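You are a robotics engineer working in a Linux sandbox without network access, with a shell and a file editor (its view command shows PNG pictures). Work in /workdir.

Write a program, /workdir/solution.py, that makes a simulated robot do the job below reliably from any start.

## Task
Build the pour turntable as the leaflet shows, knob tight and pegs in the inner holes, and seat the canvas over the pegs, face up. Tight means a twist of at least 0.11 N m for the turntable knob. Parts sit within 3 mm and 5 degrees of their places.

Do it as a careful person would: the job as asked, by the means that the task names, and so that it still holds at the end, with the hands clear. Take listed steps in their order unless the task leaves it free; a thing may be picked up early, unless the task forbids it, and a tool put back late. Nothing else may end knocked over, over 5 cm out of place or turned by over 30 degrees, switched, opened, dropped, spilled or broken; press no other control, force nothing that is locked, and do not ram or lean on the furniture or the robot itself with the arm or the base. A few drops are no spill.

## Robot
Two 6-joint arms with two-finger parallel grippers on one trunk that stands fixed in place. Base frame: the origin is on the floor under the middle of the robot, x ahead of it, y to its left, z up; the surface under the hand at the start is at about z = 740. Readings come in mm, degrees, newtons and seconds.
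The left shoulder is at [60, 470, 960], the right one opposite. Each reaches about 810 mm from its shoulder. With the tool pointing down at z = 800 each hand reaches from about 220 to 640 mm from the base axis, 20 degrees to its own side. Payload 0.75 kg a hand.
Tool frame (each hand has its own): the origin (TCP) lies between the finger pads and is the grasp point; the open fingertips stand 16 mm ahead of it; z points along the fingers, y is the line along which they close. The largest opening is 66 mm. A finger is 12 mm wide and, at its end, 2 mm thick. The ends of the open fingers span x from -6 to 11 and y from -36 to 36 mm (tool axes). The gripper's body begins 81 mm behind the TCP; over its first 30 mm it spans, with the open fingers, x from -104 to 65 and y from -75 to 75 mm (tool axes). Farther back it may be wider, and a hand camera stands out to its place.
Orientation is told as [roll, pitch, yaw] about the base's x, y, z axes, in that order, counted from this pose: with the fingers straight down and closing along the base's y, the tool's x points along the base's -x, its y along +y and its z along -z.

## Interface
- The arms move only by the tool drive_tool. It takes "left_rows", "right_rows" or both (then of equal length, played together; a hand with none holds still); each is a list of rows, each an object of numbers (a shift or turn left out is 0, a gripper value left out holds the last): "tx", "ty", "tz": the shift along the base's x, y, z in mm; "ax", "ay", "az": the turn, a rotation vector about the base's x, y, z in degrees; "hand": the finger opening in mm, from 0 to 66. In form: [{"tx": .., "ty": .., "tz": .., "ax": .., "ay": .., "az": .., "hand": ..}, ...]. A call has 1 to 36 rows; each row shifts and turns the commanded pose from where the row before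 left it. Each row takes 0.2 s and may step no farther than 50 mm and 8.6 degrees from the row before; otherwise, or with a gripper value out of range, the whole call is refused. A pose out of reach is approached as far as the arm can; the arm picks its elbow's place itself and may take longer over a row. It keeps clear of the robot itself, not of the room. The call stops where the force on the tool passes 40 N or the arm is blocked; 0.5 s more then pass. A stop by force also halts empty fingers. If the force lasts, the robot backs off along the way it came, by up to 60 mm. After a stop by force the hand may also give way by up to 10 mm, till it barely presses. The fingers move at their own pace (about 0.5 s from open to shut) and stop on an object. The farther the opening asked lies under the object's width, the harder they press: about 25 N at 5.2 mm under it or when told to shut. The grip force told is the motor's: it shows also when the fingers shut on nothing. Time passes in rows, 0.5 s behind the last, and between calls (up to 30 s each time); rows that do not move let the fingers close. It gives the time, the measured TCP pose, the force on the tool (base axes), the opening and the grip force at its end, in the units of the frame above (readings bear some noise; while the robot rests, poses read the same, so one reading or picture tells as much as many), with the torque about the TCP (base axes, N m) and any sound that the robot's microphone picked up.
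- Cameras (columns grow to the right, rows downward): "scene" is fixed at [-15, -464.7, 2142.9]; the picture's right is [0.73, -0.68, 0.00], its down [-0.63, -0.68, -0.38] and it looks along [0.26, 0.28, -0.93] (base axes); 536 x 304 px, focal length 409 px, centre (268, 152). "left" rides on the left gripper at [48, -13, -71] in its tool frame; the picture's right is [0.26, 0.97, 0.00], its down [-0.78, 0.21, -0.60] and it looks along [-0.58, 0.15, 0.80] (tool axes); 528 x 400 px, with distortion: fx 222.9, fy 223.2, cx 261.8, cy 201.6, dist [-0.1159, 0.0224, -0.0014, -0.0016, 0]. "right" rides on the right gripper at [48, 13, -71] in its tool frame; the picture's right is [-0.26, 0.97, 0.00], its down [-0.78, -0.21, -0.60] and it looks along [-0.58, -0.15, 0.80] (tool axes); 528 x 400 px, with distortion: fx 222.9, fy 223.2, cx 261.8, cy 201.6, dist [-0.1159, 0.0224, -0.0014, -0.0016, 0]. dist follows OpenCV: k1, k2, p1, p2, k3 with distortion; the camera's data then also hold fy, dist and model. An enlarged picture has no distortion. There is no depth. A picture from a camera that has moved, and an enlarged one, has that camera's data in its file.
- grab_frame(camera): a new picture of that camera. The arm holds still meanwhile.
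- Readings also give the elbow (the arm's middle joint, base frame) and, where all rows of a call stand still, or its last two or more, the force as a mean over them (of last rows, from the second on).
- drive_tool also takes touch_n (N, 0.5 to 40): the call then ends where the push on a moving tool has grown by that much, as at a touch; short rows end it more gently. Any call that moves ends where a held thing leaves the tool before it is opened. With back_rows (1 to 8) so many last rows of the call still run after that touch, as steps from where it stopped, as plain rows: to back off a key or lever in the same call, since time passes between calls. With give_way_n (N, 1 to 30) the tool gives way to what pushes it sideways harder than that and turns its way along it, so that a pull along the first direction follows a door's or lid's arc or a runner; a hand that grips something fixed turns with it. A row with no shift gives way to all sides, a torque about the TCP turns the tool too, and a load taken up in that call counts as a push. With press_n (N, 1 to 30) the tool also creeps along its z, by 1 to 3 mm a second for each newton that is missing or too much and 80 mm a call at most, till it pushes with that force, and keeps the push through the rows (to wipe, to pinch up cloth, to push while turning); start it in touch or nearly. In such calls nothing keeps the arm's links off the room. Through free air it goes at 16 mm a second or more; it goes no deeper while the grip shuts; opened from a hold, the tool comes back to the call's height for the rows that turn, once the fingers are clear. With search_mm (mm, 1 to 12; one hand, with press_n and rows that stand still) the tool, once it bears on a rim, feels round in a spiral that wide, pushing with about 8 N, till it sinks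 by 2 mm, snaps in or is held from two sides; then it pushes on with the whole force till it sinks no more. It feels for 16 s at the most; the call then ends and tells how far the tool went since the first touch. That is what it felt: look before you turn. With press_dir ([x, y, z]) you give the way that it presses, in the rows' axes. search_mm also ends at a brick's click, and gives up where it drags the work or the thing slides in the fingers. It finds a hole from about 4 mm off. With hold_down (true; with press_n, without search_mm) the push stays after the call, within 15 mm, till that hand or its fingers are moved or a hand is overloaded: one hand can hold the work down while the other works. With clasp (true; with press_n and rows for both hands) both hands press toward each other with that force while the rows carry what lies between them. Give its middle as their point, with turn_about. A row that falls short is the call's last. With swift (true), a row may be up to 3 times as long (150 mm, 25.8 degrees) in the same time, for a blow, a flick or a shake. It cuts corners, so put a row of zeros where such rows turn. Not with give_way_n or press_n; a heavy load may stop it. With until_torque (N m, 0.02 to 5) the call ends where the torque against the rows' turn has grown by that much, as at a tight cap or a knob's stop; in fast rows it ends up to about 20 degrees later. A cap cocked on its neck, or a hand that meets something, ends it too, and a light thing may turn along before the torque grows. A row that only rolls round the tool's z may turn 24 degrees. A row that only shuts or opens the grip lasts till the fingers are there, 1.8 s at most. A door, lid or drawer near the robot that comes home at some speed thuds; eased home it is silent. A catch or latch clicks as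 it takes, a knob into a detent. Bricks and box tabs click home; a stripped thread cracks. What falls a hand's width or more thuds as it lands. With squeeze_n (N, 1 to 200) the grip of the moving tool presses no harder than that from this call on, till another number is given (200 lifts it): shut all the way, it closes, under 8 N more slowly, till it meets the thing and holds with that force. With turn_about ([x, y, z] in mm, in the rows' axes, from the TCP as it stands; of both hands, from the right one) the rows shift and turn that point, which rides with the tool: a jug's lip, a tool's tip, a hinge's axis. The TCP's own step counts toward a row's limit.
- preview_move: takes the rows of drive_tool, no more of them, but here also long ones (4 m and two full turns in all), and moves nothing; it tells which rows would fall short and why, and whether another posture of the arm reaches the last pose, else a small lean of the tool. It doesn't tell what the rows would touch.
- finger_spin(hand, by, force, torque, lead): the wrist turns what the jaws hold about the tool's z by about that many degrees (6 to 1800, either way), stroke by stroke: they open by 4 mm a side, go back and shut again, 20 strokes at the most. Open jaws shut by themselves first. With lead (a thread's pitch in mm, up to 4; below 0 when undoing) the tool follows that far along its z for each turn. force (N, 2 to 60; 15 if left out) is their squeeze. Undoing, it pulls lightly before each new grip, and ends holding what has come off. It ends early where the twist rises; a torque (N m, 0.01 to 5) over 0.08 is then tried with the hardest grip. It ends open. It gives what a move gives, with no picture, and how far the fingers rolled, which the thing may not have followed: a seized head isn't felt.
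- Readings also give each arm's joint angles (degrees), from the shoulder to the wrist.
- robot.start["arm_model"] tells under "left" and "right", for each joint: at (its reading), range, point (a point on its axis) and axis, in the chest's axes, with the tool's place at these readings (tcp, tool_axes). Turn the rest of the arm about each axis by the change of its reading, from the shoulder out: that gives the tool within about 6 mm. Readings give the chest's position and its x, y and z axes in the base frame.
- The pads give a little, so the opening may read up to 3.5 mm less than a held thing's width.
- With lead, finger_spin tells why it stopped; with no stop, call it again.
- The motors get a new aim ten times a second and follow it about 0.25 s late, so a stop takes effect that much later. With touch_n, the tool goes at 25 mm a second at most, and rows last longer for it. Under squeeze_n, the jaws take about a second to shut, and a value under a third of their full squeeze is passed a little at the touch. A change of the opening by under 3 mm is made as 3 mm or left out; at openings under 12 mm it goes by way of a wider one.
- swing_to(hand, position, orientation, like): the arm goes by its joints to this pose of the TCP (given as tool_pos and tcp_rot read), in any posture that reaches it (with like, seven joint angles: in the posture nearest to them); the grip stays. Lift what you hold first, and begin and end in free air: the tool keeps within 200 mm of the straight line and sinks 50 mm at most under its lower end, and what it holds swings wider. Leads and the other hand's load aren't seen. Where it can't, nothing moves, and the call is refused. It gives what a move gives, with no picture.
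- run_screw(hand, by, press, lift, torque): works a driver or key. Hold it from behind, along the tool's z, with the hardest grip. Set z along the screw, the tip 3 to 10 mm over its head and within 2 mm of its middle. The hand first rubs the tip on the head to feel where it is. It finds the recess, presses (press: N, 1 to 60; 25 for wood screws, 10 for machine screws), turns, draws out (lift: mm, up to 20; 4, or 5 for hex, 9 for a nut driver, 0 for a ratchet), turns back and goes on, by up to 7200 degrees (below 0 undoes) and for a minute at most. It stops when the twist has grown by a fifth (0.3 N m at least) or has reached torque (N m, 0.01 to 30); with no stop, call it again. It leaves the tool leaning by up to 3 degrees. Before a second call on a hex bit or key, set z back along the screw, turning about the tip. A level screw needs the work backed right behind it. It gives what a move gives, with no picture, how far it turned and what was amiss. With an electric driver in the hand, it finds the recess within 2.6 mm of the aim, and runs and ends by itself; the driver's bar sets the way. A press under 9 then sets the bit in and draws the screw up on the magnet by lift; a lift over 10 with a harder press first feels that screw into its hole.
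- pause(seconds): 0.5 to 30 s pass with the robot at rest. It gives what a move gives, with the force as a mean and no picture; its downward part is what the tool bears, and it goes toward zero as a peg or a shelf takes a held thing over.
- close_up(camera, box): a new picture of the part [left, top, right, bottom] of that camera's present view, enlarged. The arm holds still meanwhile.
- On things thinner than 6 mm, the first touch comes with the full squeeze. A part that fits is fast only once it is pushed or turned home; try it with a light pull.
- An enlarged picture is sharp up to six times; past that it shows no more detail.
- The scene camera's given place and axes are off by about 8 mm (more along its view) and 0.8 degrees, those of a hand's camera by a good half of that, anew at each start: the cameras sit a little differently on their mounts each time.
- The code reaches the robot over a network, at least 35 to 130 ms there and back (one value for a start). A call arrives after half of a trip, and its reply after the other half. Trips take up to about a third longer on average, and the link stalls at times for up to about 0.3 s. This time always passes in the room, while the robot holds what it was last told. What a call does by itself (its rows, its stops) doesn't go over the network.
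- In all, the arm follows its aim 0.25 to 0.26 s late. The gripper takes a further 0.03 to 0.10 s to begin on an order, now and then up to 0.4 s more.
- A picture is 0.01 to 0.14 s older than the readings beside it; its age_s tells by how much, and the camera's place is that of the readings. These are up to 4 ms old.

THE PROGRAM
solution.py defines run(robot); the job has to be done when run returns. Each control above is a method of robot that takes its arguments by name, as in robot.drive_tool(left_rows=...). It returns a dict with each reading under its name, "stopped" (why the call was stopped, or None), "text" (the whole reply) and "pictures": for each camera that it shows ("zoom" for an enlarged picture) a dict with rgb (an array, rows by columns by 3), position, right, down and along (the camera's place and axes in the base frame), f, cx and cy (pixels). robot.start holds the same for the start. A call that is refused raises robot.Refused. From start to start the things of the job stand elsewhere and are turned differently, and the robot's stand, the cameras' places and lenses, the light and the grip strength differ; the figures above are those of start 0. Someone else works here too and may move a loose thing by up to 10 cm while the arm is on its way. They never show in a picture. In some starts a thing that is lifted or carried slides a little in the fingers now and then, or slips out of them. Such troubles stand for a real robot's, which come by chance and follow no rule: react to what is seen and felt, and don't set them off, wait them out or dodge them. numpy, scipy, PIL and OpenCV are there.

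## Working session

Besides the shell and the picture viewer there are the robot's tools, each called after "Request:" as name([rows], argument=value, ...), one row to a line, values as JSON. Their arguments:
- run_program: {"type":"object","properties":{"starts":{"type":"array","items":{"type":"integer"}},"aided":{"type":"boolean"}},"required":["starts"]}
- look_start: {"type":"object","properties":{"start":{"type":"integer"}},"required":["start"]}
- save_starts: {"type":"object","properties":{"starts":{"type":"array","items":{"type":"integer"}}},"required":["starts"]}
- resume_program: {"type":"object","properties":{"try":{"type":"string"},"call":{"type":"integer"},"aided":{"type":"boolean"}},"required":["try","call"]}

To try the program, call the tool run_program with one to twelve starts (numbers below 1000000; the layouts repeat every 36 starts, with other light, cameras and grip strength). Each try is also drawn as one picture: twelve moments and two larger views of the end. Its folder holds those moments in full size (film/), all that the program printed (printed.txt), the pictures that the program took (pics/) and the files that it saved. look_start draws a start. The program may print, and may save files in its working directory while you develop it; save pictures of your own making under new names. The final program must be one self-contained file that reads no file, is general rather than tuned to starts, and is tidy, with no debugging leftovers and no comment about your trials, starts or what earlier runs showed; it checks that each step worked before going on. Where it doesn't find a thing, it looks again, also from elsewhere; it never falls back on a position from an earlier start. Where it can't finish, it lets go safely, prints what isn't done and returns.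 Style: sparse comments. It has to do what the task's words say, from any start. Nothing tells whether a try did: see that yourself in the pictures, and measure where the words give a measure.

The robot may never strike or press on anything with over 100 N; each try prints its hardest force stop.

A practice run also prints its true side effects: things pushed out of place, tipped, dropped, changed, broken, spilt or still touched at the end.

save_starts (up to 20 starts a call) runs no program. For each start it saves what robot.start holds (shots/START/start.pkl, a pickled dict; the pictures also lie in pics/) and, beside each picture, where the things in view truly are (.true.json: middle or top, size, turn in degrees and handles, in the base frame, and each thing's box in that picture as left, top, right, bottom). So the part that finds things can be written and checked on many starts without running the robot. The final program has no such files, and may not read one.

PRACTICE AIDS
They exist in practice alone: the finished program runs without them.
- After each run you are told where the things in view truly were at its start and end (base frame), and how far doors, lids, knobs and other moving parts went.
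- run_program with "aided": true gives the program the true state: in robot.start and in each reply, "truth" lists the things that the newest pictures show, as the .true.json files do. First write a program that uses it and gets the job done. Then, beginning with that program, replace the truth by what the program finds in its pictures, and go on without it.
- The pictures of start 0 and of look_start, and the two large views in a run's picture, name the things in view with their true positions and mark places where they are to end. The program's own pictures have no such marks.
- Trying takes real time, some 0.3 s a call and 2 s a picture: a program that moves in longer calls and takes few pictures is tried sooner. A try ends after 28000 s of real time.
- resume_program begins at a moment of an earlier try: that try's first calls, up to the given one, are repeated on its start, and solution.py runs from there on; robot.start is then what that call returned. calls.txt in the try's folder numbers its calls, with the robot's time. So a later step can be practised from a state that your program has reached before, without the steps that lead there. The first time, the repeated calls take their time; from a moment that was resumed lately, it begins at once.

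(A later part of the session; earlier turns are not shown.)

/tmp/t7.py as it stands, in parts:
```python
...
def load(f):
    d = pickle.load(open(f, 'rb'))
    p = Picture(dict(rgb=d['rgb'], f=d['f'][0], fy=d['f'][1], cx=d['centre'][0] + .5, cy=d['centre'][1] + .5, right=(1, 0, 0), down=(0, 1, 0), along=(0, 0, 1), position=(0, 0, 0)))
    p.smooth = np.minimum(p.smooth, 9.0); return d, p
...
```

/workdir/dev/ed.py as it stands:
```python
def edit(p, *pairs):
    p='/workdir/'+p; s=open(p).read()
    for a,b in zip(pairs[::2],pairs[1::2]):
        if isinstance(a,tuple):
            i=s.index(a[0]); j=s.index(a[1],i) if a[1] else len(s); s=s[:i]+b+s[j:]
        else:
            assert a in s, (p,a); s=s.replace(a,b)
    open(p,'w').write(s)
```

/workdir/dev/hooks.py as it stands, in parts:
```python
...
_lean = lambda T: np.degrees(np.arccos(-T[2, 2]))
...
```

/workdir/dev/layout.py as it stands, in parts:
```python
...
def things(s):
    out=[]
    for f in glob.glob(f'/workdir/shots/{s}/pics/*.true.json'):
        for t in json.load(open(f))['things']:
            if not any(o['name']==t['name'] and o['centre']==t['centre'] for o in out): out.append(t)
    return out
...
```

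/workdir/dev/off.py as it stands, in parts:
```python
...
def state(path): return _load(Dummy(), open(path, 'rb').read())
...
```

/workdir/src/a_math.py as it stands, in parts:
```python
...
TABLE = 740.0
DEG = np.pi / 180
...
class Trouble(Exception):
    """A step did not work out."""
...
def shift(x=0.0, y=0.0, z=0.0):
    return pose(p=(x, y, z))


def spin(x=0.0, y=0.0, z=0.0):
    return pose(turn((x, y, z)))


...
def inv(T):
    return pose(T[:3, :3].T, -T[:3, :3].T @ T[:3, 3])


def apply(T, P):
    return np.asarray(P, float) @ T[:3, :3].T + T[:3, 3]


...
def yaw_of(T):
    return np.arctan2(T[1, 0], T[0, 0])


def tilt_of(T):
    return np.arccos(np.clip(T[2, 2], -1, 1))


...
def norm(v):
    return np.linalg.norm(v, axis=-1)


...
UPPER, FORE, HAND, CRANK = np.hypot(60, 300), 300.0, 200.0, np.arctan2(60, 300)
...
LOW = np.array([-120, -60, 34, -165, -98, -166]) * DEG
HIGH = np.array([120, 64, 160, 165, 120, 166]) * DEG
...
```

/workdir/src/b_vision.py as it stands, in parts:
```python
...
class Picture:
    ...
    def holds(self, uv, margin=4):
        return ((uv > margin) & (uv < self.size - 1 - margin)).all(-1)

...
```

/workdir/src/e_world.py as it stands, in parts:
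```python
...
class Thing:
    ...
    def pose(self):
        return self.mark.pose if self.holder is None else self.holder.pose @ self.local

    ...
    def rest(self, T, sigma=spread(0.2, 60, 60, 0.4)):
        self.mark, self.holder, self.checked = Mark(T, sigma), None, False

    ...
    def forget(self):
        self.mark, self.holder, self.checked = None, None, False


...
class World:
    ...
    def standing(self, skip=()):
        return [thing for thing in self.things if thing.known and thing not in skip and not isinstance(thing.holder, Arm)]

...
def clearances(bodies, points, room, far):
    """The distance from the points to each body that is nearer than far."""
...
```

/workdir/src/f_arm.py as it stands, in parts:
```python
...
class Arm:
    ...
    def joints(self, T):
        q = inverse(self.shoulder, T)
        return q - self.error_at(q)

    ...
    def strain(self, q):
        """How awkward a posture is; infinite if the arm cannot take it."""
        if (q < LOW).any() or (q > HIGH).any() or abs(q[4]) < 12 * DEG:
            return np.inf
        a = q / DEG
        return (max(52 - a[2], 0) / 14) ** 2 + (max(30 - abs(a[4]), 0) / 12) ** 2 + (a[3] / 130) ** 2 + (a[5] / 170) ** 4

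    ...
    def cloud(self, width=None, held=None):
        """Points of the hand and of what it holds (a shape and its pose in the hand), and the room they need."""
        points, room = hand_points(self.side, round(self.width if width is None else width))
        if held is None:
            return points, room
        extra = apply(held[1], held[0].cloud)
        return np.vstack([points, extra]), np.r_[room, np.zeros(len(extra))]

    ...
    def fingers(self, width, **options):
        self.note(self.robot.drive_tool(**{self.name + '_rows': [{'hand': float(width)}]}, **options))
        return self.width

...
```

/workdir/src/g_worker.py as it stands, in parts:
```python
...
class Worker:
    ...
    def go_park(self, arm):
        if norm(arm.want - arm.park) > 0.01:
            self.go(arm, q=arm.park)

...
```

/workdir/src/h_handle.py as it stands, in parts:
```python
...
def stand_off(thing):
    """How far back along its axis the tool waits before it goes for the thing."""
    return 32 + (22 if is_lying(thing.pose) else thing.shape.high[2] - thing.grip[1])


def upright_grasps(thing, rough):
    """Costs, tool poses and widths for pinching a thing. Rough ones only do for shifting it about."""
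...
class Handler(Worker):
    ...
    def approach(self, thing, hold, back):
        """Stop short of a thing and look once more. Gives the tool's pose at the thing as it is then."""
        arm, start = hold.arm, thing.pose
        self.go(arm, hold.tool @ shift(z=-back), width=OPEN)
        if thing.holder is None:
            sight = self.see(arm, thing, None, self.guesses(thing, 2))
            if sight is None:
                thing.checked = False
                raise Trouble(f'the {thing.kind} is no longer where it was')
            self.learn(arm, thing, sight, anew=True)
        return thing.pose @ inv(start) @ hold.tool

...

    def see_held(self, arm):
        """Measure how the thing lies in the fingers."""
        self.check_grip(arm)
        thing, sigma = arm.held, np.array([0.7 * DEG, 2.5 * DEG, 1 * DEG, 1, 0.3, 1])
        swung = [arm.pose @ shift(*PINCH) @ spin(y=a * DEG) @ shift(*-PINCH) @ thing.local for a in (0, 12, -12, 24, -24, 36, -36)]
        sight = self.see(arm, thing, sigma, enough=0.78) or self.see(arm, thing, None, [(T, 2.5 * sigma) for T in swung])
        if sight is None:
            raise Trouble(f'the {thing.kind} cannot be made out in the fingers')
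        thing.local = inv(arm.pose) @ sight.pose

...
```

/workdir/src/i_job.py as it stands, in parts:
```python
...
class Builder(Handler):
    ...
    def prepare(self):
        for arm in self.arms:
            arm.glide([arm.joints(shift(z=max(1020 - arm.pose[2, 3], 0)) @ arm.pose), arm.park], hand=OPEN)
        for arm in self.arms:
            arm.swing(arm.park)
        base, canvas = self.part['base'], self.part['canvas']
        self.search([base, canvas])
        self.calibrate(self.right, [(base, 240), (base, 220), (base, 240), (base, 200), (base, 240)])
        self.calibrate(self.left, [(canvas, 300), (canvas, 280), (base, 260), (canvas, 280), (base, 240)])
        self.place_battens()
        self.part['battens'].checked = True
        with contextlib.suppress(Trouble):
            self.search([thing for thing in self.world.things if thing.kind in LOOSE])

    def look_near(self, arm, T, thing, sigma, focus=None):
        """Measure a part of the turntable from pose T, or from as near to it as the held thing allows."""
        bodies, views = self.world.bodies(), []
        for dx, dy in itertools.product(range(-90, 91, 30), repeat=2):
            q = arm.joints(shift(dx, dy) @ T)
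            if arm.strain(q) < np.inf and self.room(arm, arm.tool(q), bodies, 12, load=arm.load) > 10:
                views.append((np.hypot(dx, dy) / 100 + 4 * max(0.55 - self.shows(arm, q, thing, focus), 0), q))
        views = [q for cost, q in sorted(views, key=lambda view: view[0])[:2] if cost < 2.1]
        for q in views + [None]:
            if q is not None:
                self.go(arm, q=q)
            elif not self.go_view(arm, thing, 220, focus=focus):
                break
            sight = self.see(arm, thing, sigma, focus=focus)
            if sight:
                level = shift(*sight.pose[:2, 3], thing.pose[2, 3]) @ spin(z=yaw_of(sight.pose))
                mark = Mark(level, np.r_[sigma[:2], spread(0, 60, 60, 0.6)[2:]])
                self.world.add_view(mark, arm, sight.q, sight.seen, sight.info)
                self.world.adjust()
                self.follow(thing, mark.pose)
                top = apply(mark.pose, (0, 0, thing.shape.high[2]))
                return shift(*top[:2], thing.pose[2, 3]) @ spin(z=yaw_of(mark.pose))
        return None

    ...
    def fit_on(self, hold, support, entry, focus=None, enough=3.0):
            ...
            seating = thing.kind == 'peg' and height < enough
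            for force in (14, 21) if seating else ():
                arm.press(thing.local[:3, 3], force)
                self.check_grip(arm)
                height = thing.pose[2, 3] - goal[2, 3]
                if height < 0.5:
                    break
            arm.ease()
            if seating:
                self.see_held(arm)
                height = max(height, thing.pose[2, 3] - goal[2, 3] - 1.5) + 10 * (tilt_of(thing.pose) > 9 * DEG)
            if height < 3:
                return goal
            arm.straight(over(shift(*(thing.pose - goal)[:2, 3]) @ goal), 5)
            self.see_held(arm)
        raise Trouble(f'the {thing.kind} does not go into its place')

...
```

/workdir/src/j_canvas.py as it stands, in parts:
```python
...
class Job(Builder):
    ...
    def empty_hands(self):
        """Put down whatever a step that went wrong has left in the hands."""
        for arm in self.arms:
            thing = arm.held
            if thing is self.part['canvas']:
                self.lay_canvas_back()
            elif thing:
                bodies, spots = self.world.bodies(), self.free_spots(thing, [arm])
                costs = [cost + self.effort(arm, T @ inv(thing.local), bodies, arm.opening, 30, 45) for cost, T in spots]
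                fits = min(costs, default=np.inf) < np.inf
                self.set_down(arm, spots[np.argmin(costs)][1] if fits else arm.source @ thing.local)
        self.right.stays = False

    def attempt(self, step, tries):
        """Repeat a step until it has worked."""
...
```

View /tmp/m.png

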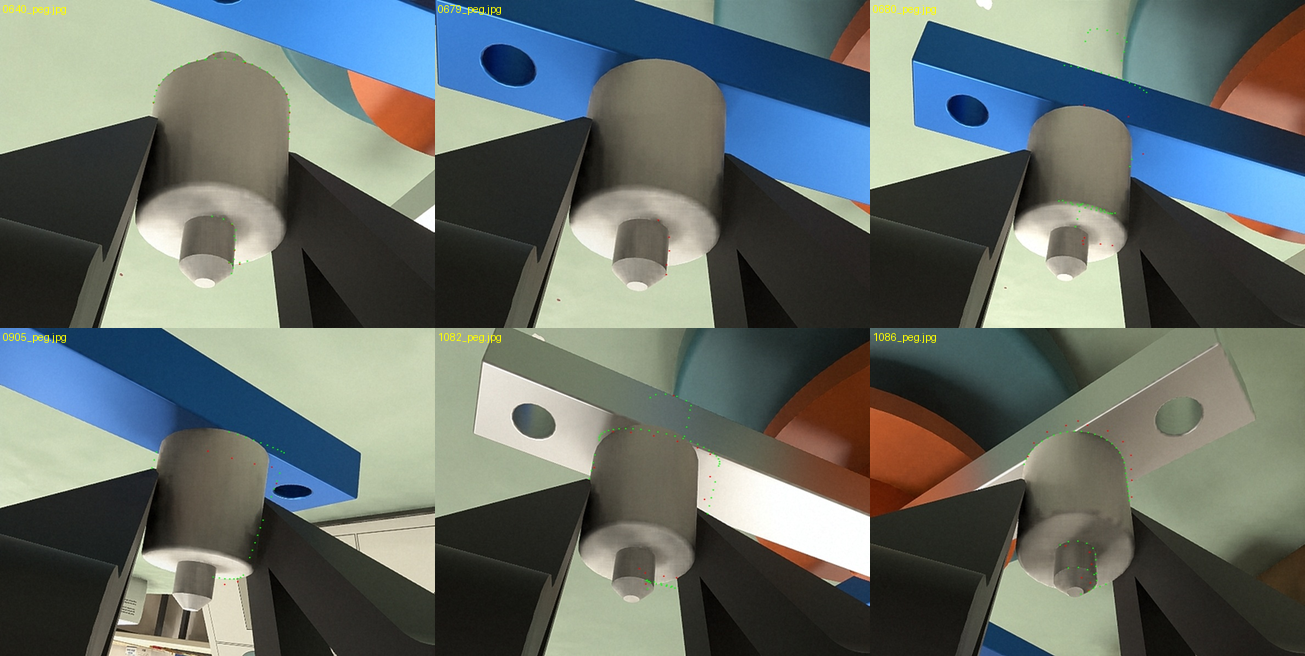

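```bash
cd /workdir && tail -8 runs/050_start119/log.txt | cut -c1-250; tail -5 runs/050_start121/log.txt | cut -c1-250; tail -5 runs/050_start119/calls.txt | cut -c1-300; cat dev/off.py; python3 - <<'EOF'
import pickle, numpy as np
np.set_printoptions(precision=1, suppress=True, linewidth=200)
for s in (119,121):
    J = pickle.load(open(f'/workdir/runs/050_start{s}/joints.pkl','rb'))
    for r in J[-5:]: print(r[0], r[1], np.degrees(r[2]), np.degrees(r[3]), np.degrees(r[4]), r[5], r[6])
EOF
grep -l "arm was blocked" runs/04[5-9]_*/log.txt runs/050*/log.txt
```

```text
 886  seated [2.7 0.7] [ 0.1 -0.   0.  -0.2 -0.7 -2.5] [([391.0, -30.0, 851.0], -116.0, 0), ([392.0, -30.0, 790.0], 89.0, 0)]
 886  seated [2.7 0.7] [ 0.1 -0.   0.  -0.2 -0.7 -2.5] [([391.0, -30.0, 851.0], -116.0, 0), ([392.0, -30.0, 790.0], 89.0, 0)]
 886  seated [2.7 0.7] [ 0.1 -0.   0.  -0.2 -0.7 -2.5] [([391.0, -30.0, 851.0], -116.0, 0), ([392.0, -30.0, 790.0], 89.0, 0)]
 886  seated [2.7 0.7] [ 0.1 -0.   0.  -0.2 -0.7 -2.5] [([391.0, -30.0, 851.0], -116.0, 0), ([392.0, -30.0, 790.0], 89.0, 0)]
 890  see r canvas share 0.99 n 148 d 256 off 2.8 err [-3.8 -3.4 -0. ] yaw -0.5 tilt 0.2/0
 890  seated [0.7 0.5] [-0.1 -0.2 -0.  -0.1 -0.5  0.3] [([391.0, -30.0, 852.0], -116.0, 0), ([392.0, -30.0, 790.0], 89.0, 0)]
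 891 STOPPED stopped in row 19 (left hand): the arm was blocked; the commanded pose is now the measured one
 892 END t=1200 real=1915 in calls 1693
1007  seated [3.3 0.3] [-0.2  0.3  0.1 -0.  -0.3 -2.7] [([420.0, -65.0, 850.0], -103.0, 0), ([421.0, -64.0, 790.0], -59.0, 0)]
1011  see r canvas share 0.94 n 185 d 259 off 3.4 err [ 1.3 -1.8  0.1] yaw -0.5 tilt 0.1/0
1011  seated [0.8 0.5] [-0.   0.1  0.1  0.4 -0.3  0.7] [([420.0, -65.0, 852.0], -103.0, 0), ([421.0, -64.0, 790.0], -59.0, 0)]
1012 STOPPED stopped in row 19 (left hand): the arm was blocked; the commanded pose is now the measured one
1013 END t=1382 real=2202 in calls 1981
888 1187.9 s drive_tool
889 1190.1 s drive_tool
890 1190.2 s close_up
891 1195.1 s drive_tool
892 1199.9 s drive_tool
import sys, pickle, types, time
sys.path.insert(0, '/workdir/dev')
import glob
exec(''.join(open(f).read() for f in sorted(glob.glob('/workdir/src/*.py'))) + open('/workdir/dev/hooks.py').read())
_S['f'] = sys.stdout
import layout
class Dummy:
    start = {}
    class Refused(Exception): pass
def state(path): return _load(Dummy(), open(path, 'rb').read())
def fresh(s):
    """A job with the true layout of start s."""
    r = Dummy(); r.start = pickle.load(open(f'/workdir/shots/{s}/start.pkl', 'rb')); r.start.setdefault('stopped', None); r.start.setdefault('text', '')
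    return Job(r)
887 1 [-29.3  61.   68.8 -91.3  86.8  41.4] [-29.3  61.4  69.4 -90.7  86.6  41. ] [-29.3  60.5  69.8 -90.6  86.6  40.4] [-2.4  1.4 -0.3] 1186.0
888 1 [-30.1  52.9  70.1 -80.1  78.5  35.7] [-30.1  55.6  70.3 -80.2  78.6  35.8] [-30.1  54.9  71.1 -79.3  78.2  34.7] [ 8.2 -5.1 -4.4] 1187.9
889 1 [-23.8  51.   70.8 -76.4  83.8  35.5] [-23.9  54.   70.8 -76.5  83.5  35.7] [-23.7  53.   71.8 -75.6  83.5  34.5] [ 7.5 -4.  -4.9] 1190.1
891 1 [-106.   -22.9  119.8    0.    82.2    0. ] [-55.8   9.7  98.2 -34.   83.8   5.2] [-55.8   9.7  98.2 -34.   83.8   5.2] [-3.5  5.3 -2.4] 1195.1
892 -1 [106.  -22.8 119.8  -0.   82.2  -0. ] [111.  -18.2 116.2  -1.5  80.9  -0.5] [105.9 -22.  119.8   0.   82.2  -0.1] [-1.8  6.7  2.7] 1199.9
1008 1 [ -30.4   60.3   73.5 -109.    80.3   45.9] [ -30.6   60.9   74.3 -108.9   79.9   46. ] [ -30.5   59.9   74.8 -108.2   79.7   45.5] [-1.8  1.9  2.7] 1367.2
1009 1 [-31.1  50.4  75.2 -93.9  68.   35.9] [-31.1  52.9  76.2 -93.9  68.   36.3] [-31.3  52.4  76.6 -93.1  67.4  35.6] [ 0.7  0.1 -3.7] 1369.6
1010 1 [-24.7  46.2  81.1 -90.3  72.9  37.6] [-25.   48.8  81.1 -90.1  72.6  37.2] [-24.9  48.1  82.4 -89.6  72.3  37.2] [ 6.8 -5.2 -4.4] 1371.7
1012 1 [-105.9  -22.8  119.8   -0.1   82.3    0.2] [-51.2  10.3 100.5 -45.6  76.2   9.8] [-51.2  10.3 100.5 -45.6  76.2   9.8] [ 1.4 -0.4 -0.5] 1376.6
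1013 -1 [105.9 -22.9 119.8   0.   82.2  -0.1] [110.2 -16.  116.1   0.3  82.6  -1.9] [105.9 -22.  119.8   0.   82.2  -0.1] [-1.8  5.4  2.1] 1381.6
runs/045_start56/log.txt
runs/050_start119/log.txt
runs/050_start121/log.txt
runs/050_start42/log.txt
```

```bash
cd /workdir && cat src/c_shapes.py src/e_world.py
```

```text
# ---------------------------------------------------------------- shapes

class Solid:
    """A convex body."""

    def __init__(self, corners):
        self.corners = np.array(corners, float)
        planes = np.unique(ConvexHull(self.corners).equations.round(5), axis=0)
        self.normals, self.offsets = planes[:, :3].T, planes[:, 3]

    def distance(self, P):
        return (P @ self.normals + self.offsets).max(-1)

    def blocks(self, eye, P, grow):
        a, b = eye @ self.normals + self.offsets - grow, P @ self.normals + self.offsets - grow
        t = a / np.where(np.abs(a - b) < 1e-9, 1e-9, a - b)
        enter = np.where(a > 0, np.where(b < 0, t, 2), 0).max(1)
        return enter < np.where((a <= 0) & (b > 0), t, 1).min(1)


def circle(r, z, n, x=0.0, y=0.0):
    a = np.arange(n) * 2 * np.pi / n
    return np.c_[x + r * np.cos(a), y + r * np.sin(a), z + 0 * a], np.c_[-np.sin(a), np.cos(a), 0 * a]


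def line(a, b, n):
    a, b = np.array(a, float), np.array(b, float)
    return a + (np.arange(n)[:, None] + 0.5) / n * (b - a), np.tile(unit(b - a), (n, 1))


def drum(r, z0, z1, top=None):
    n = 40 if r > 20 else 20
    return Solid(np.r_[circle(r, z0, n)[0], circle(top or r, z1, n)[0]])


def block(x, y, z):
    return Solid(list(itertools.product(x, y, z)))


class Shape:
    """Solids, and edges: rings (r, z, points, fillet[, x, y]), flanks (r, z0, z1, points), lines (a, b, points)."""

    def __init__(self, solids, rings=(), flanks=(), lines=()):
        self.solids, self.flanks = solids, flanks
        edges = [circle(*ring[:3], *ring[4:]) for ring in rings] + [line(*ends) for ends in lines]
        edges = edges or [(solid.corners, solid.corners) for solid in solids]
        self.P, self.D = (np.vstack(part) for part in zip(*edges))
        self.fillet = np.zeros(len(self.P))
        fillets = [ring[3] for ring in rings for _ in range(ring[2])]
        self.fillet[:len(fillets)] = fillets
        self.cloud = np.vstack([self.P[::3]] + [solid.corners for solid in solids])
        self.radius, self.low, self.high = norm(self.cloud).max(), self.cloud.min(0), self.cloud.max(0)

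    def hides(self, eye, P, grow):
        hidden = np.zeros(len(P), bool)
        for solid in self.solids:
            hidden |= solid.blocks(eye, P, grow)
        return hidden

    def edges_from(self, eye):
        """All edge points and their directions, and which of them show."""
        side = unit(np.cross(self.D, self.P - eye))
        facing = (side * (unit(self.P * (1, 1, 0)) + np.sign(self.fillet)[:, None] * UP)).sum(1)
        edges = [(self.P + (np.abs(self.fillet) * np.sign(facing))[:, None] * side, self.D)]
        shows = [(self.fillet == 0) | (np.abs(facing) > 0.95)]
        distance, bearing = norm(eye[:2]), np.arctan2(eye[1], eye[0])
        for (r, z0, z1, n), way in itertools.product(self.flanks, (-1, 1)):
            a = bearing + way * np.arccos(min(r / distance, 1))
            edges.append(line((r * np.cos(a), r * np.sin(a), z0), (r * np.cos(a), r * np.sin(a), z1), n))
            shows.append(np.full(n, distance > 1.5 * r))
        P, D = (np.vstack(part) for part in zip(*edges))
        return P, D, np.concatenate(shows) & ~self.hides(eye, P, -0.25)

    def seen_from(self, eye):
        P, D, shows = self.edges_from(eye)
        return P[shows], D[shows]


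def outline_of(corners, z, n):
    return [((*corners[i - 1], z), (*corners[i], z), n) for i in range(len(corners))]


SIGNS = ((1, 1), (1, -1), (-1, -1), (-1, 1))
TIP_TOP, INNER_HOLE, STEM, CANVAS_REST = 100.0, 92.8, 10.4, 45.0


def base_shape():
    return Shape([drum(79, 1, 18.8), drum(72, 20.5, 24, 15), drum(15, 10, 28.9), drum(5, 20, 91), drum(4, 88, 99)],
                 rings=[(77, 16.7, 120, 3), (77, 4.7, 60, -3), (15, 28.9, 30, 0), (3, TIP_TOP, 16, 0), (5, 91, 16, 0)],
                 flanks=[(5, 30, 88, 18), (80, 5, 16, 2)])


def ring_shape(r, bore):
    return Shape([drum(r, 0, 12)], [(r, 12, 60, 0), (r, 0, 60, 0), (bore, 12, 30, 0)], [(r, 1, 11, 6)])


def hub_shape(boss=27.0, flange=9.0, top=27.0, bore=5.4, near=11.3, far=18.5):
    lugs = [[(s * near, t * near), (s * far, t * near), (s * far, t * far), (s * near, t * far)] for s, t in SIGNS]
    return Shape([drum(55, 1, flange), drum(boss, 0, top)]
                 + [block((s * near, s * far), (t * near, t * far), (20, 33)) for s, t in SIGNS],
                 rings=[(55, flange, 80, 0), (55, 1, 50, 0), (boss, top, 50, 0), (bore, top, 20, 0)],
                 flanks=[(boss, 12, 24, 4)], lines=[edge for lug in lugs for edge in outline_of(lug, 33, 4)])


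def bar_shape(notch_up, notch=10.5, bore=6.0, hole=4.5, inner=INNER_HOLE, outer=118.2):
    top = 6 if notch_up else 12
    lines = []
    for s, t in SIGNS:
        lines += [((s * notch, t * 10, z), (s * 130, t * 10, z), n) for z, n in ((12, 30), (0, 12))]
    for s in (-1, 1):
        lines += [((s * 130, -10, 12), (s * 130, 10, 12), 8), ((-notch, s * 10, top), (notch, s * 10, top), 6)]
        lines += [((s * notch, -10, 12), (s * notch, 10, 12), 8)] * notch_up
    solids = [block((s * notch, s * 130), (-10, 10), (0, 12)) for s in (-1, 1)]
    return Shape(solids + [block((-12, 12), (-10, 10), (top - 6, top))], lines=lines,
                 rings=[(bore, top, 24, 0)] + [(hole, 12, 20, 0, x, 0) for x in (-outer, -inner, inner, outer)])


def peg_shape(r=11.5, low=STEM, high=34.4, pin=40.9, thin=4.0, stem=4.0):
    return Shape([drum(r, low, high - 0.5), drum(thin, 0, pin), drum(thin, pin, 44, 0.5)],
                 rings=[(r - 0.8, high - 0.8, 50, 0.8), (r, low, 50, 0), (thin, pin, 14, 0), (thin, high, 14, 0),
                        (stem, 1, 12, 0)],
                 flanks=[(r, 13, 31, 12), (thin, 35, 40, 3), (stem, 2, 9, 4)])


def canvas_shape(half=101.5, low=0.0, high=17.0):
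    square = [(s * half, t * half) for s, t in SIGNS]
    return Shape([block((-half, half), (-half, half), (0, 17))],
                 lines=outline_of(square, high, 50) + outline_of(square, low, 25))


SHAPES = {
    'base': base_shape(),
    'bearing': ring_shape(17, 5.5),
    'hub': hub_shape(),
    'blue arm': bar_shape(True),
    'silver arm': bar_shape(False),
    'collar': ring_shape(13, 5.45),
    'knob': Shape([drum(17, 1.3, 12.5), drum(16, 12.5, 14, 15.7)],
                  [(15.7, 14, 60, 0), (17.05, 12.5, 60, 0.002), (17.05, 1.3, 60, 0)], [(17.05, 2, 11, 6)]),
    'peg': peg_shape(),
    'canvas': canvas_shape(),
    'battens': Shape([block((-110, 110), (s * 41, s * 59), (0, 45)) for s in (-1, 1)]),
    'rack': Shape([block((-100, 100), (-16, 16), (0, 15))]),
    'leaflet': Shape([Solid([(x, y, z) for y in (-215, 215) for x, z in ((-3, 0), (200, 0), (180, 270), (200, 270))])]),
    # The robot's platform, with the room that the robot keeps from itself.
    'platform': Shape([Solid([(x, y, z) for y in (-650, 650)
                              for x, z in ((-300, 0), (155, 0), (174, 30), (174, 99), (152, 119), (-300, 119))])]),
}

# Height at which a thing is pinched, lowest height for the fingertips, and its width there.
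GRIPS = {'bearing': (7, 2.2, 34), 'collar': (7, 2.2, 26), 'knob': (8, 2.5, 34), 'hub': (19, 11.5, 54),
         'blue arm': (7, 2.2, 20), 'silver arm': (7, 2.2, 20), 'peg': (25, 17, 23), 'base': (50, 34, 10)}
# The same for the base once that part is on it.
HANDLES = {'bearing': (58, 44, 10), 'hub': (86, 76, 10), 'blue arm': (89, 82, 10), 'collar': (86, 82, 26), 'knob': (100, 94, 34)}

PAD = 4.5
# Along a finger: z, x from, x to, thickness.
FINGER = ((16, -0.5, 9.5, 2), (0, -6, 13, 7), (-20, -13, 17, 13), (-40, -20, 23, 21), (-76, -29, 29, 23))


def finger_edges(width):
    lines = []
    for s in (-1, 1):
        y = width / 2 + 0.2
        lines += [((0.6, s * y, 16), (8.4, s * y, 16), 8),
                  ((-1.09, s * (y + 0.19), 14), (-10.75, s * (y + 2.82), -14), 16),
                  ((9.8, s * (y + 2.14), 14), (14.4, s * (y + 12.33), -9), 16)]
    return Shape([], lines=lines)


@functools.lru_cache(None)
def finger_shape(width):
    return Shape([Solid([(x, s * (width / 2 + y), z) for z, x0, x1, thick in FINGER[i:i + 2]
                         for x in (x0, x1) for y in (0, thick)]) for s in (-1, 1) for i in range(4)])


@functools.lru_cache(None)
def hand_points(side, width):
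    """Points on a hand's surface in its tool frame, and the extra room that each needs."""
    points = []
    for z, s in itertools.product((16, 11, 5, -2, -10, -20, -30, -42, -54, -66), (-1, 1)):
        x0, x1, thick = (np.interp(-z, [-row[0] for row in FINGER], [row[k] for row in FINGER]) for k in (1, 2, 3))
        points += [(x, s * (width / 2 + y), z, max(-z / 20, 0))
                   for x in np.linspace(x0, x1, 3 if z > -25 else 5) for y in (0, thick)]
    for x, y, z in (((-32, 32), (-75, 75), (-78, -105)), ((-107, -50), (-25, 25), (-95, -142)),
                    ((40, 65), (-side * 27, side), (-62, -92)), ((-32, 32), (-32, 32), (-140, -235))):
        grid = [np.linspace(a, b, int(abs(b - a) / 18) + 2) for a, b in (x, y, z)]
        points += [(*p, 5) for p in itertools.product(*grid) if p[0] in x or p[1] in y or p[2] == z[0]]
    points = np.array(points)
    return points[:, :3], points[:, 3]


# ---------------------------------------------------------------- what is known of the room

def spread(tilt, yaw, across, height):
    """Standard deviations about and along the room's axes, from degrees and mm."""
    return np.array([tilt * DEG, tilt * DEG, yaw * DEG, across, across, height])


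def turned_cov(R, sigma):
    """Covariance, in the axes R, of standard deviations that are given in the outer axes."""
    A = np.kron(np.eye(2), R.T)
    return A @ np.diag(np.square(sigma)) @ A.T


class Mark:
    """A thing's pose on the table for as long as it stays put, with every view of it."""

    def __init__(self, T, sigma):
        self.pose, self.first, self.cov = T, T, turned_cov(T[:3, :3], sigma)
        self.prior = np.linalg.inv(self.cov)
        self.views = []
        self.eye = T[:3, 3] + 2000 * UP  # if the height is wrong, the thing lies on the line to this point


class Thing:
    def __init__(self, kind):
        self.kind, self.shape, self.grip = kind, SHAPES[kind], GRIPS.get(kind)
        self.mark = self.holder = self.local = None
        self.checked = self.doubtful = self.handled = False
        self.bad_holds, self.leads = [], []

    @property
    def known(self):
        return self.holder.known if isinstance(self.holder, Thing) else bool(self.mark or self.holder)

    @property
    def pose(self):
        return self.mark.pose if self.holder is None else self.holder.pose @ self.local

    @property
    def middle(self):
        return apply(self.pose, (0, 0, min(self.shape.high[2] / 2, 35)))

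    def rides_on(self, other):
        return self.holder is other or isinstance(self.holder, Thing) and self.holder.rides_on(other)

    def rest(self, T, sigma=spread(0.2, 60, 60, 0.4)):
        self.mark, self.holder, self.checked = Mark(T, sigma), None, False

    def fix(self, holder, local):
        self.mark, self.holder, self.local = None, holder, local

    def forget(self):
        self.mark, self.holder, self.checked = None, None, False


class SceneCamera:
    name, sigma = 'scene', np.array([0.8 * DEG] * 3 + [8, 8, 14])

    def __init__(self, data):
        self.told = axes_pose(data['right'], data['down'], data['along'], data['position'])
        self.errors = np.zeros(6)

    def camera(self, q=None):
        return self.told @ step(self.errors)

    def twists(self, q):
        return frame_twists(self.camera())


def frame_twists(T):
    """The turn, and the shift at the room's origin, for each of a frame's six ways to move."""
    R = T[:3, :3].T
    return np.block([[R, np.cross(T[:3, 3], R)], [0 * R, R]])


class World:
    """The things' poses, and the errors of the arms and cameras, fitted to all views together."""

    def __init__(self, eyes):
        self.eyes, self.things, self.marks, self.finger_views = eyes, [], [], []
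        ends = np.cumsum([len(eye.sigma) for eye in eyes])
        self.columns = {eye: np.arange(end - len(eye.sigma), end) for eye, end in zip(eyes, ends)}
        self.sigma = np.concatenate([eye.sigma for eye in eyes])
        self.cov = np.diag(self.sigma ** 2)

    @staticmethod
    def slopes(eye, q, T):
        """How a pose T, as the eye sees it, changes with the eye's errors."""
        twists, R = eye.twists(q), T[:3, :3]
        return -np.c_[twists[:, :3] @ R, (np.cross(twists[:, :3], T[:3, 3]) + twists[:, 3:]) @ R].T

    def doubt(self, eye, q, T):
        J, k = self.slopes(eye, q, T), self.columns[eye]
        return J @ self.cov[np.ix_(k, k)] @ J.T

    def add_view(self, mark, eye, q, seen, info):
        if mark not in self.marks:
            self.marks.append(mark)
        mark.views.append((eye, q, seen, info))

    def adjust(self, rounds=3):
        n = len(self.sigma)
        for _ in range(rounds):
            H, g = np.zeros((n + 6 * len(self.marks),) * 2), np.zeros(n + 6 * len(self.marks))

            def add(k, J, miss, info):
                info = info / (1 + miss @ info @ miss / 25)
                H[np.ix_(k, k)] += J.T @ info @ J
                g[k] += J.T @ info @ miss

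            H[:n, :n] = np.diag(self.sigma ** -2)
            g[:n] = np.concatenate([eye.errors for eye in self.eyes]) / self.sigma ** 2
            for arm, seen, info in self.finger_views:
                T = arm.pose
                add(self.columns[arm][-6:], self.slopes(arm, arm.q, T)[:, -6:], gap(seen, inv(arm.camera()) @ T), info)
            for i, mark in enumerate(self.marks):
                k = n + 6 * i + np.arange(6)
                H[np.ix_(k, k)] += mark.prior
                g[k] += mark.prior @ gap(mark.first, mark.pose)
                for eye, q, seen, info in mark.views:
                    add(np.r_[self.columns[eye], k], np.c_[self.slopes(eye, q, mark.pose), np.eye(6)],
                        gap(seen, inv(eye.camera(q)) @ mark.pose), info)
            cov = np.linalg.inv(H)
            x = -cov @ g
            for eye in self.eyes:
                eye.errors = eye.errors + x[self.columns[eye]]
            for i, mark in enumerate(self.marks):
                k = slice(n + 6 * i, n + 6 * i + 6)
                mark.pose, mark.cov = mark.pose @ step(x[k]), cov[k, k]
        self.cov = cov[:n, :n]

    def standing(self, skip=()):
        return [thing for thing in self.things if thing.known and thing not in skip and not isinstance(thing.holder, Arm)]

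    def bodies(self, skip=()):
        """What stands in the room, ready for clearances()."""
        return [(inv(thing.pose), thing.pose[:3, 3], thing.shape) for thing in self.standing(skip)]


def clearances(bodies, points, room, far):
    """The distance from the points to each body that is nearer than far."""
    found = [far]
    low, high = points.min(0), points.max(0)
    for into, origin, shape in bodies:
        if norm(origin - np.clip(origin, low, high)) < shape.radius + far + 5:
            P = apply(into, points)
            near = ((P > shape.low - far - 5) & (P < shape.high + far + 5)).all(1)
            if near.any():
                found.append(min((solid.distance(P[near]) - room[near]).min() for solid in shape.solids))
    return np.minimum(found, far)
```

```bash
cd /workdir && cat > /tmp/e.py <<'EOF'
exec(open('/workdir/dev/ed.py').read())
edit('src/j_canvas.py',
"""        self.right.stays = False

    def attempt""",
"""        if self.right.stays:
            self.right.stays = False
            self.go_park(self.right)

    def attempt""")
edit('src/i_job.py',
"""            if seating:
                self.see_held(arm)
                height = max(height, thing.pose[2, 3] - goal[2, 3] - 1.5) + 10 * (tilt_of(thing.pose) > 9 * DEG)
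""",
"""            if seating:
                self.try_see_held(arm)
                height = max(height, thing.pose[2, 3] - goal[2, 3] - 1.5) + 10 * (tilt_of(thing.pose) > 9 * DEG)
""")
edit('src/h_handle.py',
"""    def see_held(self, arm):
        \"\"\"Measure how the thing lies in the fingers.\"\"\"
""",
"""    def see_held(self, arm, needed=True):
        \"\"\"Measure how the thing lies in the fingers.\"\"\"
""",
"""        if sight is None:
            raise Trouble(f'the {thing.kind} cannot be made out in the fingers')
        thing.local = inv(arm.pose) @ sight.pose
""",
"""        if sight:
            thing.local = inv(arm.pose) @ sight.pose
        elif needed:
            raise Trouble(f'the {thing.kind} cannot be made out in the fingers')
""",
"""        with contextlib.suppress(Trouble):
            self.see_held(arm)
        if arm.held is None:
            raise Trouble(f'the {thing.kind} slipped out of the fingers')
""",
"""        self.see_held(arm, needed=False)
""")
edit('src/i_job.py', "self.try_see_held(arm)", "self.see_held(arm, needed=False)")
EOF
python3 /tmp/e.py; ls runs/050_start120/ runs/050_start126 | grep state | tr '\n' ' '; cat > /tmp/t16.py <<'EOF'
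exec(open('/workdir/dev/off.py').read())
job = state('/workdir/runs/050_start120/state_0138.bin')
hub = job.part['hub']
print(hub.pose[:3,3], HAND, np.degrees(LOW), np.degrees(HIGH))
hub.rest(shift(614,-21.5,740) @ spin(z=98*DEG))
for t in job.world.standing(): print(t.kind, t.pose[:3,3], round(yaw_of(t.pose)/DEG))
bodies = job.world.bodies([hub])
for arm in job.arms:
    rows = []
    for cost, T, w in upright_grasps(hub, True):
        st = max(arm.strain(arm.joints(P)) for P in (T, T @ shift(z=-stand_off(hub)), shift(z=45) @ T))
        if st < np.inf:
            points, room = arm.cloud(66)
            P = apply(T, points)
            rows.append((round(_lean(T)), round(yaw_of(T)/DEG), round(st,1), clearances(bodies, P, room, 15).round(1).tolist(), round((P[:,2]-room).min()-TABLE,1)))
    print(arm.name, len(rows)); [print(r) for r in rows[:30]]
EOF
python3 /tmp/t16.py
```

```text
state_0000.bin state_0047.bin state_0067.bin state_0138.bin state_0248.bin state_0000.bin state_0042.bin state_0062.bin state_0137.bin state_0215.bin state_0269.bin state_0325.bin state_0372.bin state_0489.bin state_0511.bin state_0572.bin state_0636.bin state_0725.bin state_0728.bin state_0736.bin state_0744.bin state_0752.bin state_0760.bin state_0768.bin state_0776.bin state_0784.bin state_0792.bin state_0800.bin state_0808.bin state_0817.bin [614.1 -18.5 740. ] 200.0 [-120.  -60.   34. -165.  -98. -166.] [120.  64. 160. 165. 120. 166.]
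base [ 415.1 -129.   740. ] -9
bearing [ 415.1 -129.   769. ] 81
hub [614.  -21.5 740. ] 98
blue arm [ 417.7 -408.1  740. ] -87
silver arm [ 612.8 -585.8  740. ] 0
collar [ 471.6 -400.2  740. ] 0
knob [ 491.4 -498.   740. ] 0
canvas [565.5 218.2 785. ] 1
battens [565.9 218.9 740. ] 0
rack [388.3 215.7 740. ] -90
leaflet [ 814.3 -216.1  740. ] 6
platform [  0.   0. 740.] 0
peg [426.7 -17.4 740. ] 0
peg [397.2  35.9 740. ] 0
peg [421.  205.5 740. ] 0
peg [372.  440.4 740. ] 0
left 0
right 4
(60, -150, np.float64(2.8), [15.0, -1.9], np.float64(-2.6))
(50, -150, np.float64(2.0), [15.0, -2.7], np.float64(11.5))
(48, 30, np.float64(1.9), [15.0, -10.6, 15.0], np.float64(1.6))
(48, 45, np.float64(2.6), [15.0, -8.6], np.float64(1.6))
```

```bash
cd /workdir && sed -n '75,137p' src/a_math.py; python3 - <<'EOF'
import pickle
s = pickle.load(open('/workdir/shots/0/start.pkl','rb'))
for j in s['arm_model']['right']['joints'] if 'joints' in s['arm_model']['right'] else s['arm_model']['right']: print(j)
EOF
```

```text
def yaw_of(T):
    return np.arctan2(T[1, 0], T[0, 0])


def tilt_of(T):
    return np.arccos(np.clip(T[2, 2], -1, 1))


def wrap(a, period=2 * np.pi):
    return (a + period / 2) % period - period / 2


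def norm(v):
    return np.linalg.norm(v, axis=-1)


def unit(v):
    return v / (norm(v)[..., None] + 1e-12)


# ---------------------------------------------------------------- kinematics

UPPER, FORE, HAND, CRANK = np.hypot(60, 300), 300.0, 200.0, np.arctan2(60, 300)
FLANGE = np.array([[0, 0, 1], [0, 1, 0], [-1, 0, 0.0]])
LOW = np.array([-120, -60, 34, -165, -98, -166]) * DEG
HIGH = np.array([120, 64, 160, 165, 120, 166]) * DEG
SPARE = np.array([4, 4, 14, 4, 4, 4]) * DEG


def forward(shoulder, q):
    """The tool's pose, and each joint's axis and place."""
    R1 = turn((0, 0, q[0]))
    R2 = R1 @ turn((0, q[1], 0))
    R3 = R2 @ turn((0, q[2] - np.pi / 2, 0))
    R4 = R3 @ turn((q[3], 0, 0))
    R5 = R4 @ turn((0, q[4], 0))
    elbow = shoulder + R2 @ (60, 0, 300)
    wrist = elbow + FORE * R3[:, 0]
    axes = np.array([UP, R1[:, 1], R1[:, 1], R3[:, 0], R4[:, 1], R5[:, 0]])
    places = np.array([shoulder, shoulder, elbow, wrist, wrist, wrist])
    return pose(R5 @ turn((q[5], 0, 0)) @ FLANGE, wrist + HAND * R5[:, 0]), axes, places


def inverse(shoulder, T):
    """Joint angles for a tool pose, with the wrist bent down; the nearest ones if it is too far."""
    w = T[:3, 3] - HAND * T[:3, 2] - shoulder
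    d = np.clip(norm(w), 50, UPPER + FORE - 1e-6)
    q0 = np.arctan2(w[1], w[0])
    q1 = np.arctan2(norm(w[:2]), w[2]) - np.arccos((UPPER ** 2 + d ** 2 - FORE ** 2) / (2 * UPPER * d)) - CRANK
    q2 = np.pi - np.arccos((UPPER ** 2 + FORE ** 2 - d ** 2) / (2 * UPPER * FORE)) + CRANK
    M = (turn((0, 0, q0)) @ turn((0, q1 + q2 - np.pi / 2, 0))).T @ T[:3, :3] @ FLANGE.T
    return np.array([q0, q1, q2, np.arctan2(M[1, 0], -M[2, 0]), np.arccos(np.clip(M[0, 0], -1, 1)), np.arctan2(M[0, 1], M[0, 2])])


def weight_torques(T, axes, places):
    """What the arm's own weight asks of each joint, in N m."""
    shoulder, elbow, wrist = places[1:4]
    links = ((0.3 * shoulder + 0.7 * elbow, 8, 2), ((elbow + wrist) / 2, 7, 3), (apply(T, (-20, 0, -120)), 8, 6))
    out = np.zeros(6)
    for middle, weight, n in links:
        r = middle - places[:n]
        out[:n] += weight / 1000 * (axes[:n, 1] * r[:, 0] - axes[:n, 0] * r[:, 1])
    return out
at
range
point
axis
slides
tcp
tool_axes
```

```bash
cd /workdir && python3 - <<'EOF'
import pickle
s = pickle.load(open('/workdir/shots/0/start.pkl','rb'))
print(s['arm_model']['right']['range'])
EOF
cat dev/layout.py; python3 - <<'EOF'
import sys; sys.path.insert(0,'/workdir/dev')
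import layout, numpy as np
for s in range(24):
    try: th = layout.things(s)
    except Exception as e: print(s, e); continue
    rows = []
    for t in (th.values() if isinstance(th, dict) else th):
        c = np.array(t['centre'][:2]); d = min(np.linalg.norm(c-(60,470)), np.linalg.norm(c-(60,-470)))
        if d > 640: rows.append((t['name'].split()[-1], c.astype(int).tolist(), int(d)))
    print(s, rows)
EOF
```

```text
[[-175.0, 175.0], [-104.0, 70.0], [0.0, 0.0], [2.0, 178.0], [-175.0, 175.0], [-105.0, 126.0], [-175.0, 175.0]]
import json, glob, numpy as np, cv2, sys
def things(s):
    out=[]
    for f in glob.glob(f'/workdir/shots/{s}/pics/*.true.json'):
        for t in json.load(open(f))['things']:
            if not any(o['name']==t['name'] and o['centre']==t['centre'] for o in out): out.append(t)
    return out
if __name__=='__main__':
    tiles=[]; k=0.3
    col={'turntable base':(140,120,40),'thrust bearing':(160,160,160),'turntable hub':(30,110,240),'blue turntable arm':(230,80,0),'silver turntable arm':(150,150,150),'brass collar':(0,190,220),'canvas peg':(200,0,200),'class canvas':(100,100,100),'turntable knob':(0,0,0),'turntable leaflet':(0,160,0)}
    for s in range(24):
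        im=np.full((220,390,3),255,np.uint8)
        P=lambda x,y:(int((600-y)*k),int((860-x)*k))
        for y in (470,-470): cv2.circle(im,P(60,y),int(590*k),(200,220,255),1)
        line=f'{s}:'
        for t in things(s):
            x,y,z=t['centre']; n=t['name']
            if 'arm' in n or 'class' in n or 'leaf' in n:
                a=np.radians(t['yaw']); u=np.array([np.cos(a),np.sin(a)]); v=np.array([-u[1],u[0]])
                cv2.polylines(im,[np.array([P(*(np.array([x,y])+i*u*t['size'][0]/2+j*v*t['size'][1]/2)) for i,j in ((1,1),(1,-1),(-1,-1),(-1,1))])],True,col[n],2)
            else: cv2.circle(im,P(x,y),int(t['size'][0]/2*k),(0,0,255) if t['tilt'] else col[n],-1)
            if t['tilt']: line+=f' TILT {n} {t["centre"]} {t["yaw"]} {t["tilt"]}'
            if n=='turntable base': line+=f' base {x,y} R {np.hypot(x-60,y+470):.0f} L {np.hypot(x-60,y-470):.0f}'
            if n=='class canvas': line+=f' canvas {x,y} {t["yaw"]}'
        print(line, 'pegs',sum(t['name']=='canvas peg' for t in things(s)))
        cv2.putText(im,str(s),(3,15),0,.5,(0,0,0)); cv2.rectangle(im,(0,0),(389,219),(0,0,0)); tiles.append(im)
    cv2.imwrite('view/a.png',np.vstack([np.hstack(tiles[i:i+4]) for i in range(0,24,4)]))
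0 [('leaflet', [719, -207], 709)]
1 []
2 [('collar', [701, -498], 641), ('knob', [704, -268], 674)]
3 []
4 [('bearing', [635, -97], 685), ('leaflet', [691, 164], 701)]
5 []
6 [('knob', [638, -137], 667)]
7 []
8 [('base', [507, -11], 640)]
9 []
10 [('base', [515, 8], 648)]
11 [('leaflet', [749, -135], 766)]
12 [('bearing', [719, -352], 669), ('hub', [608, -29], 703)]
13 [('base', [547, 26], 659)]
14 [('knob', [546, 51], 641), ('leaflet', [746, 74], 792)]
15 [('base', [539, -18], 658)]
16 [('base', [577, 7], 694)]
17 []
18 [('bearing', [710, -467], 650)]
19 [('collar', [592, -82], 658)]
20 [('leaflet', [666, -113], 703)]
21 []
22 [('bearing', [703, -388], 648)]
23 [('base', [590, 23], 693), ('knob', [705, -274], 674)]
```

```bash
cd /workdir && cat > /tmp/t17.py <<'EOF'
exec(open('/workdir/dev/off.py').read())
job = state('/workdir/runs/050_start120/state_0138.bin')
for a in job.arms: a.errors[:6] = 0
for t in job.world.things:
    if t.kind != 'platform': t.forget()
for hi in (64, 66):
  HIGH[1] = hi*DEG
  for kind in ('bearing','collar','knob','hub','blue arm','base','peg'):
    t = job.pegs[0] if kind=='peg' else job.part[kind]; out=[]
    for d in (640, 660, 680, 700, 720, 740, 760):
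        ns=[]
        for b in (40, 45, 50):
            t.rest(shift(60+d*np.cos(b*DEG), -470+d*np.sin(b*DEG), 740) @ spin(z=(b-45)*6*DEG))
            hs = job.holds(t, [job.right], True); ns.append(f'{len(hs)}' + (f'/{hs[0].cost:.0f}' if hs else ''))
        out.append(f'{d}:' + ','.join(ns))
    t.forget(); print(hi, kind, ' '.join(out), flush=True)
EOF
python3 /tmp/t17.py
```

```text
64 bearing 640:38/1,43/1,38/1 660:28/1,24/1,28/1 680:15/1,16/1,15/1 700:4/3,7/2,4/3 720:0,0,0 740:0,0,0 760:0,0,0
64 collar 640:38/1,43/1,38/1 660:28/1,24/1,28/1 680:15/1,16/1,15/1 700:4/3,7/2,4/3 720:0,0,0 740:0,0,0 760:0,0,0
64 knob 640:38/1,43/1,38/1 660:28/1,24/1,28/1 680:15/1,16/1,15/1 700:4/3,7/2,4/3 720:0,0,0 740:0,0,0 760:0,0,0
64 hub 640:46/1,51/1,46/1 660:35/1,38/1,35/1 680:17/1,20/1,17/1 700:8/2,9/2,8/2 720:0,0,0 740:0,0,0 760:0,0,0
64 blue arm 640:11/1,36/1,48/0 660:0,23/1,36/0 680:0,12/3,26/1 700:0,2/5,19/1 720:0,0,11/2 740:0,0,6/3 760:0,0,3/4
64 base 640:68/1,65/1,68/1 660:44/1,51/1,44/1 680:33/1,28/1,33/1 700:17/2,21/2,17/2 720:4/4,6/4,4/4 740:0,0,0 760:0,0,0
64 peg 640:62/1,63/1,62/1 660:45/1,46/1,45/1 680:27/1,28/1,27/1 700:17/2,13/2,17/2 720:2/5,0,2/5 740:0,0,0 760:0,0,0
66 bearing 640:44/1,45/1,44/1 660:30/1,34/1,30/1 680:18/1,16/1,18/1 700:7/2,7/2,7/2 720:2/5,0,2/5 740:0,0,0 760:0,0,0
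66 collar 640:44/1,45/1,44/1 660:30/1,34/1,30/1 680:18/1,16/1,18/1 700:7/2,7/2,7/2 720:2/5,0,2/5 740:0,0,0 760:0,0,0
66 knob 640:44/1,45/1,44/1 660:30/1,34/1,30/1 680:18/1,16/1,18/1 700:7/2,7/2,7/2 720:2/5,0,2/5 740:0,0,0 760:0,0,0
66 hub 640:54/1,53/1,54/1 660:36/1,40/1,36/1 680:21/1,22/1,21/1 700:11/2,13/2,11/2 720:4/5,4/4,4/5 740:0,0,0 760:0,0,0
66 blue arm 640:12/1,40/1,53/0 660:0,26/1,41/0 680:0,16/2,30/1 700:0,6/4,20/1 720:0,0,13/2 740:0,0,7/3 760:0,0,3/4
66 base 640:68/1,73/1,68/1 660:50/1,53/1,50/1 680:35/1,30/1,35/1 700:22/2,22/2,22/2 720:8/3,8/4,8/3 740:0,0,0 760:0,0,0
66 peg 640:66/1,65/1,66/1 660:49/1,54/1,49/1 680:31/1,30/1,31/1 700:19/2,22/2,19/2 720:6/5,8/4,6/5 740:0,0,0 760:0,0,0
```

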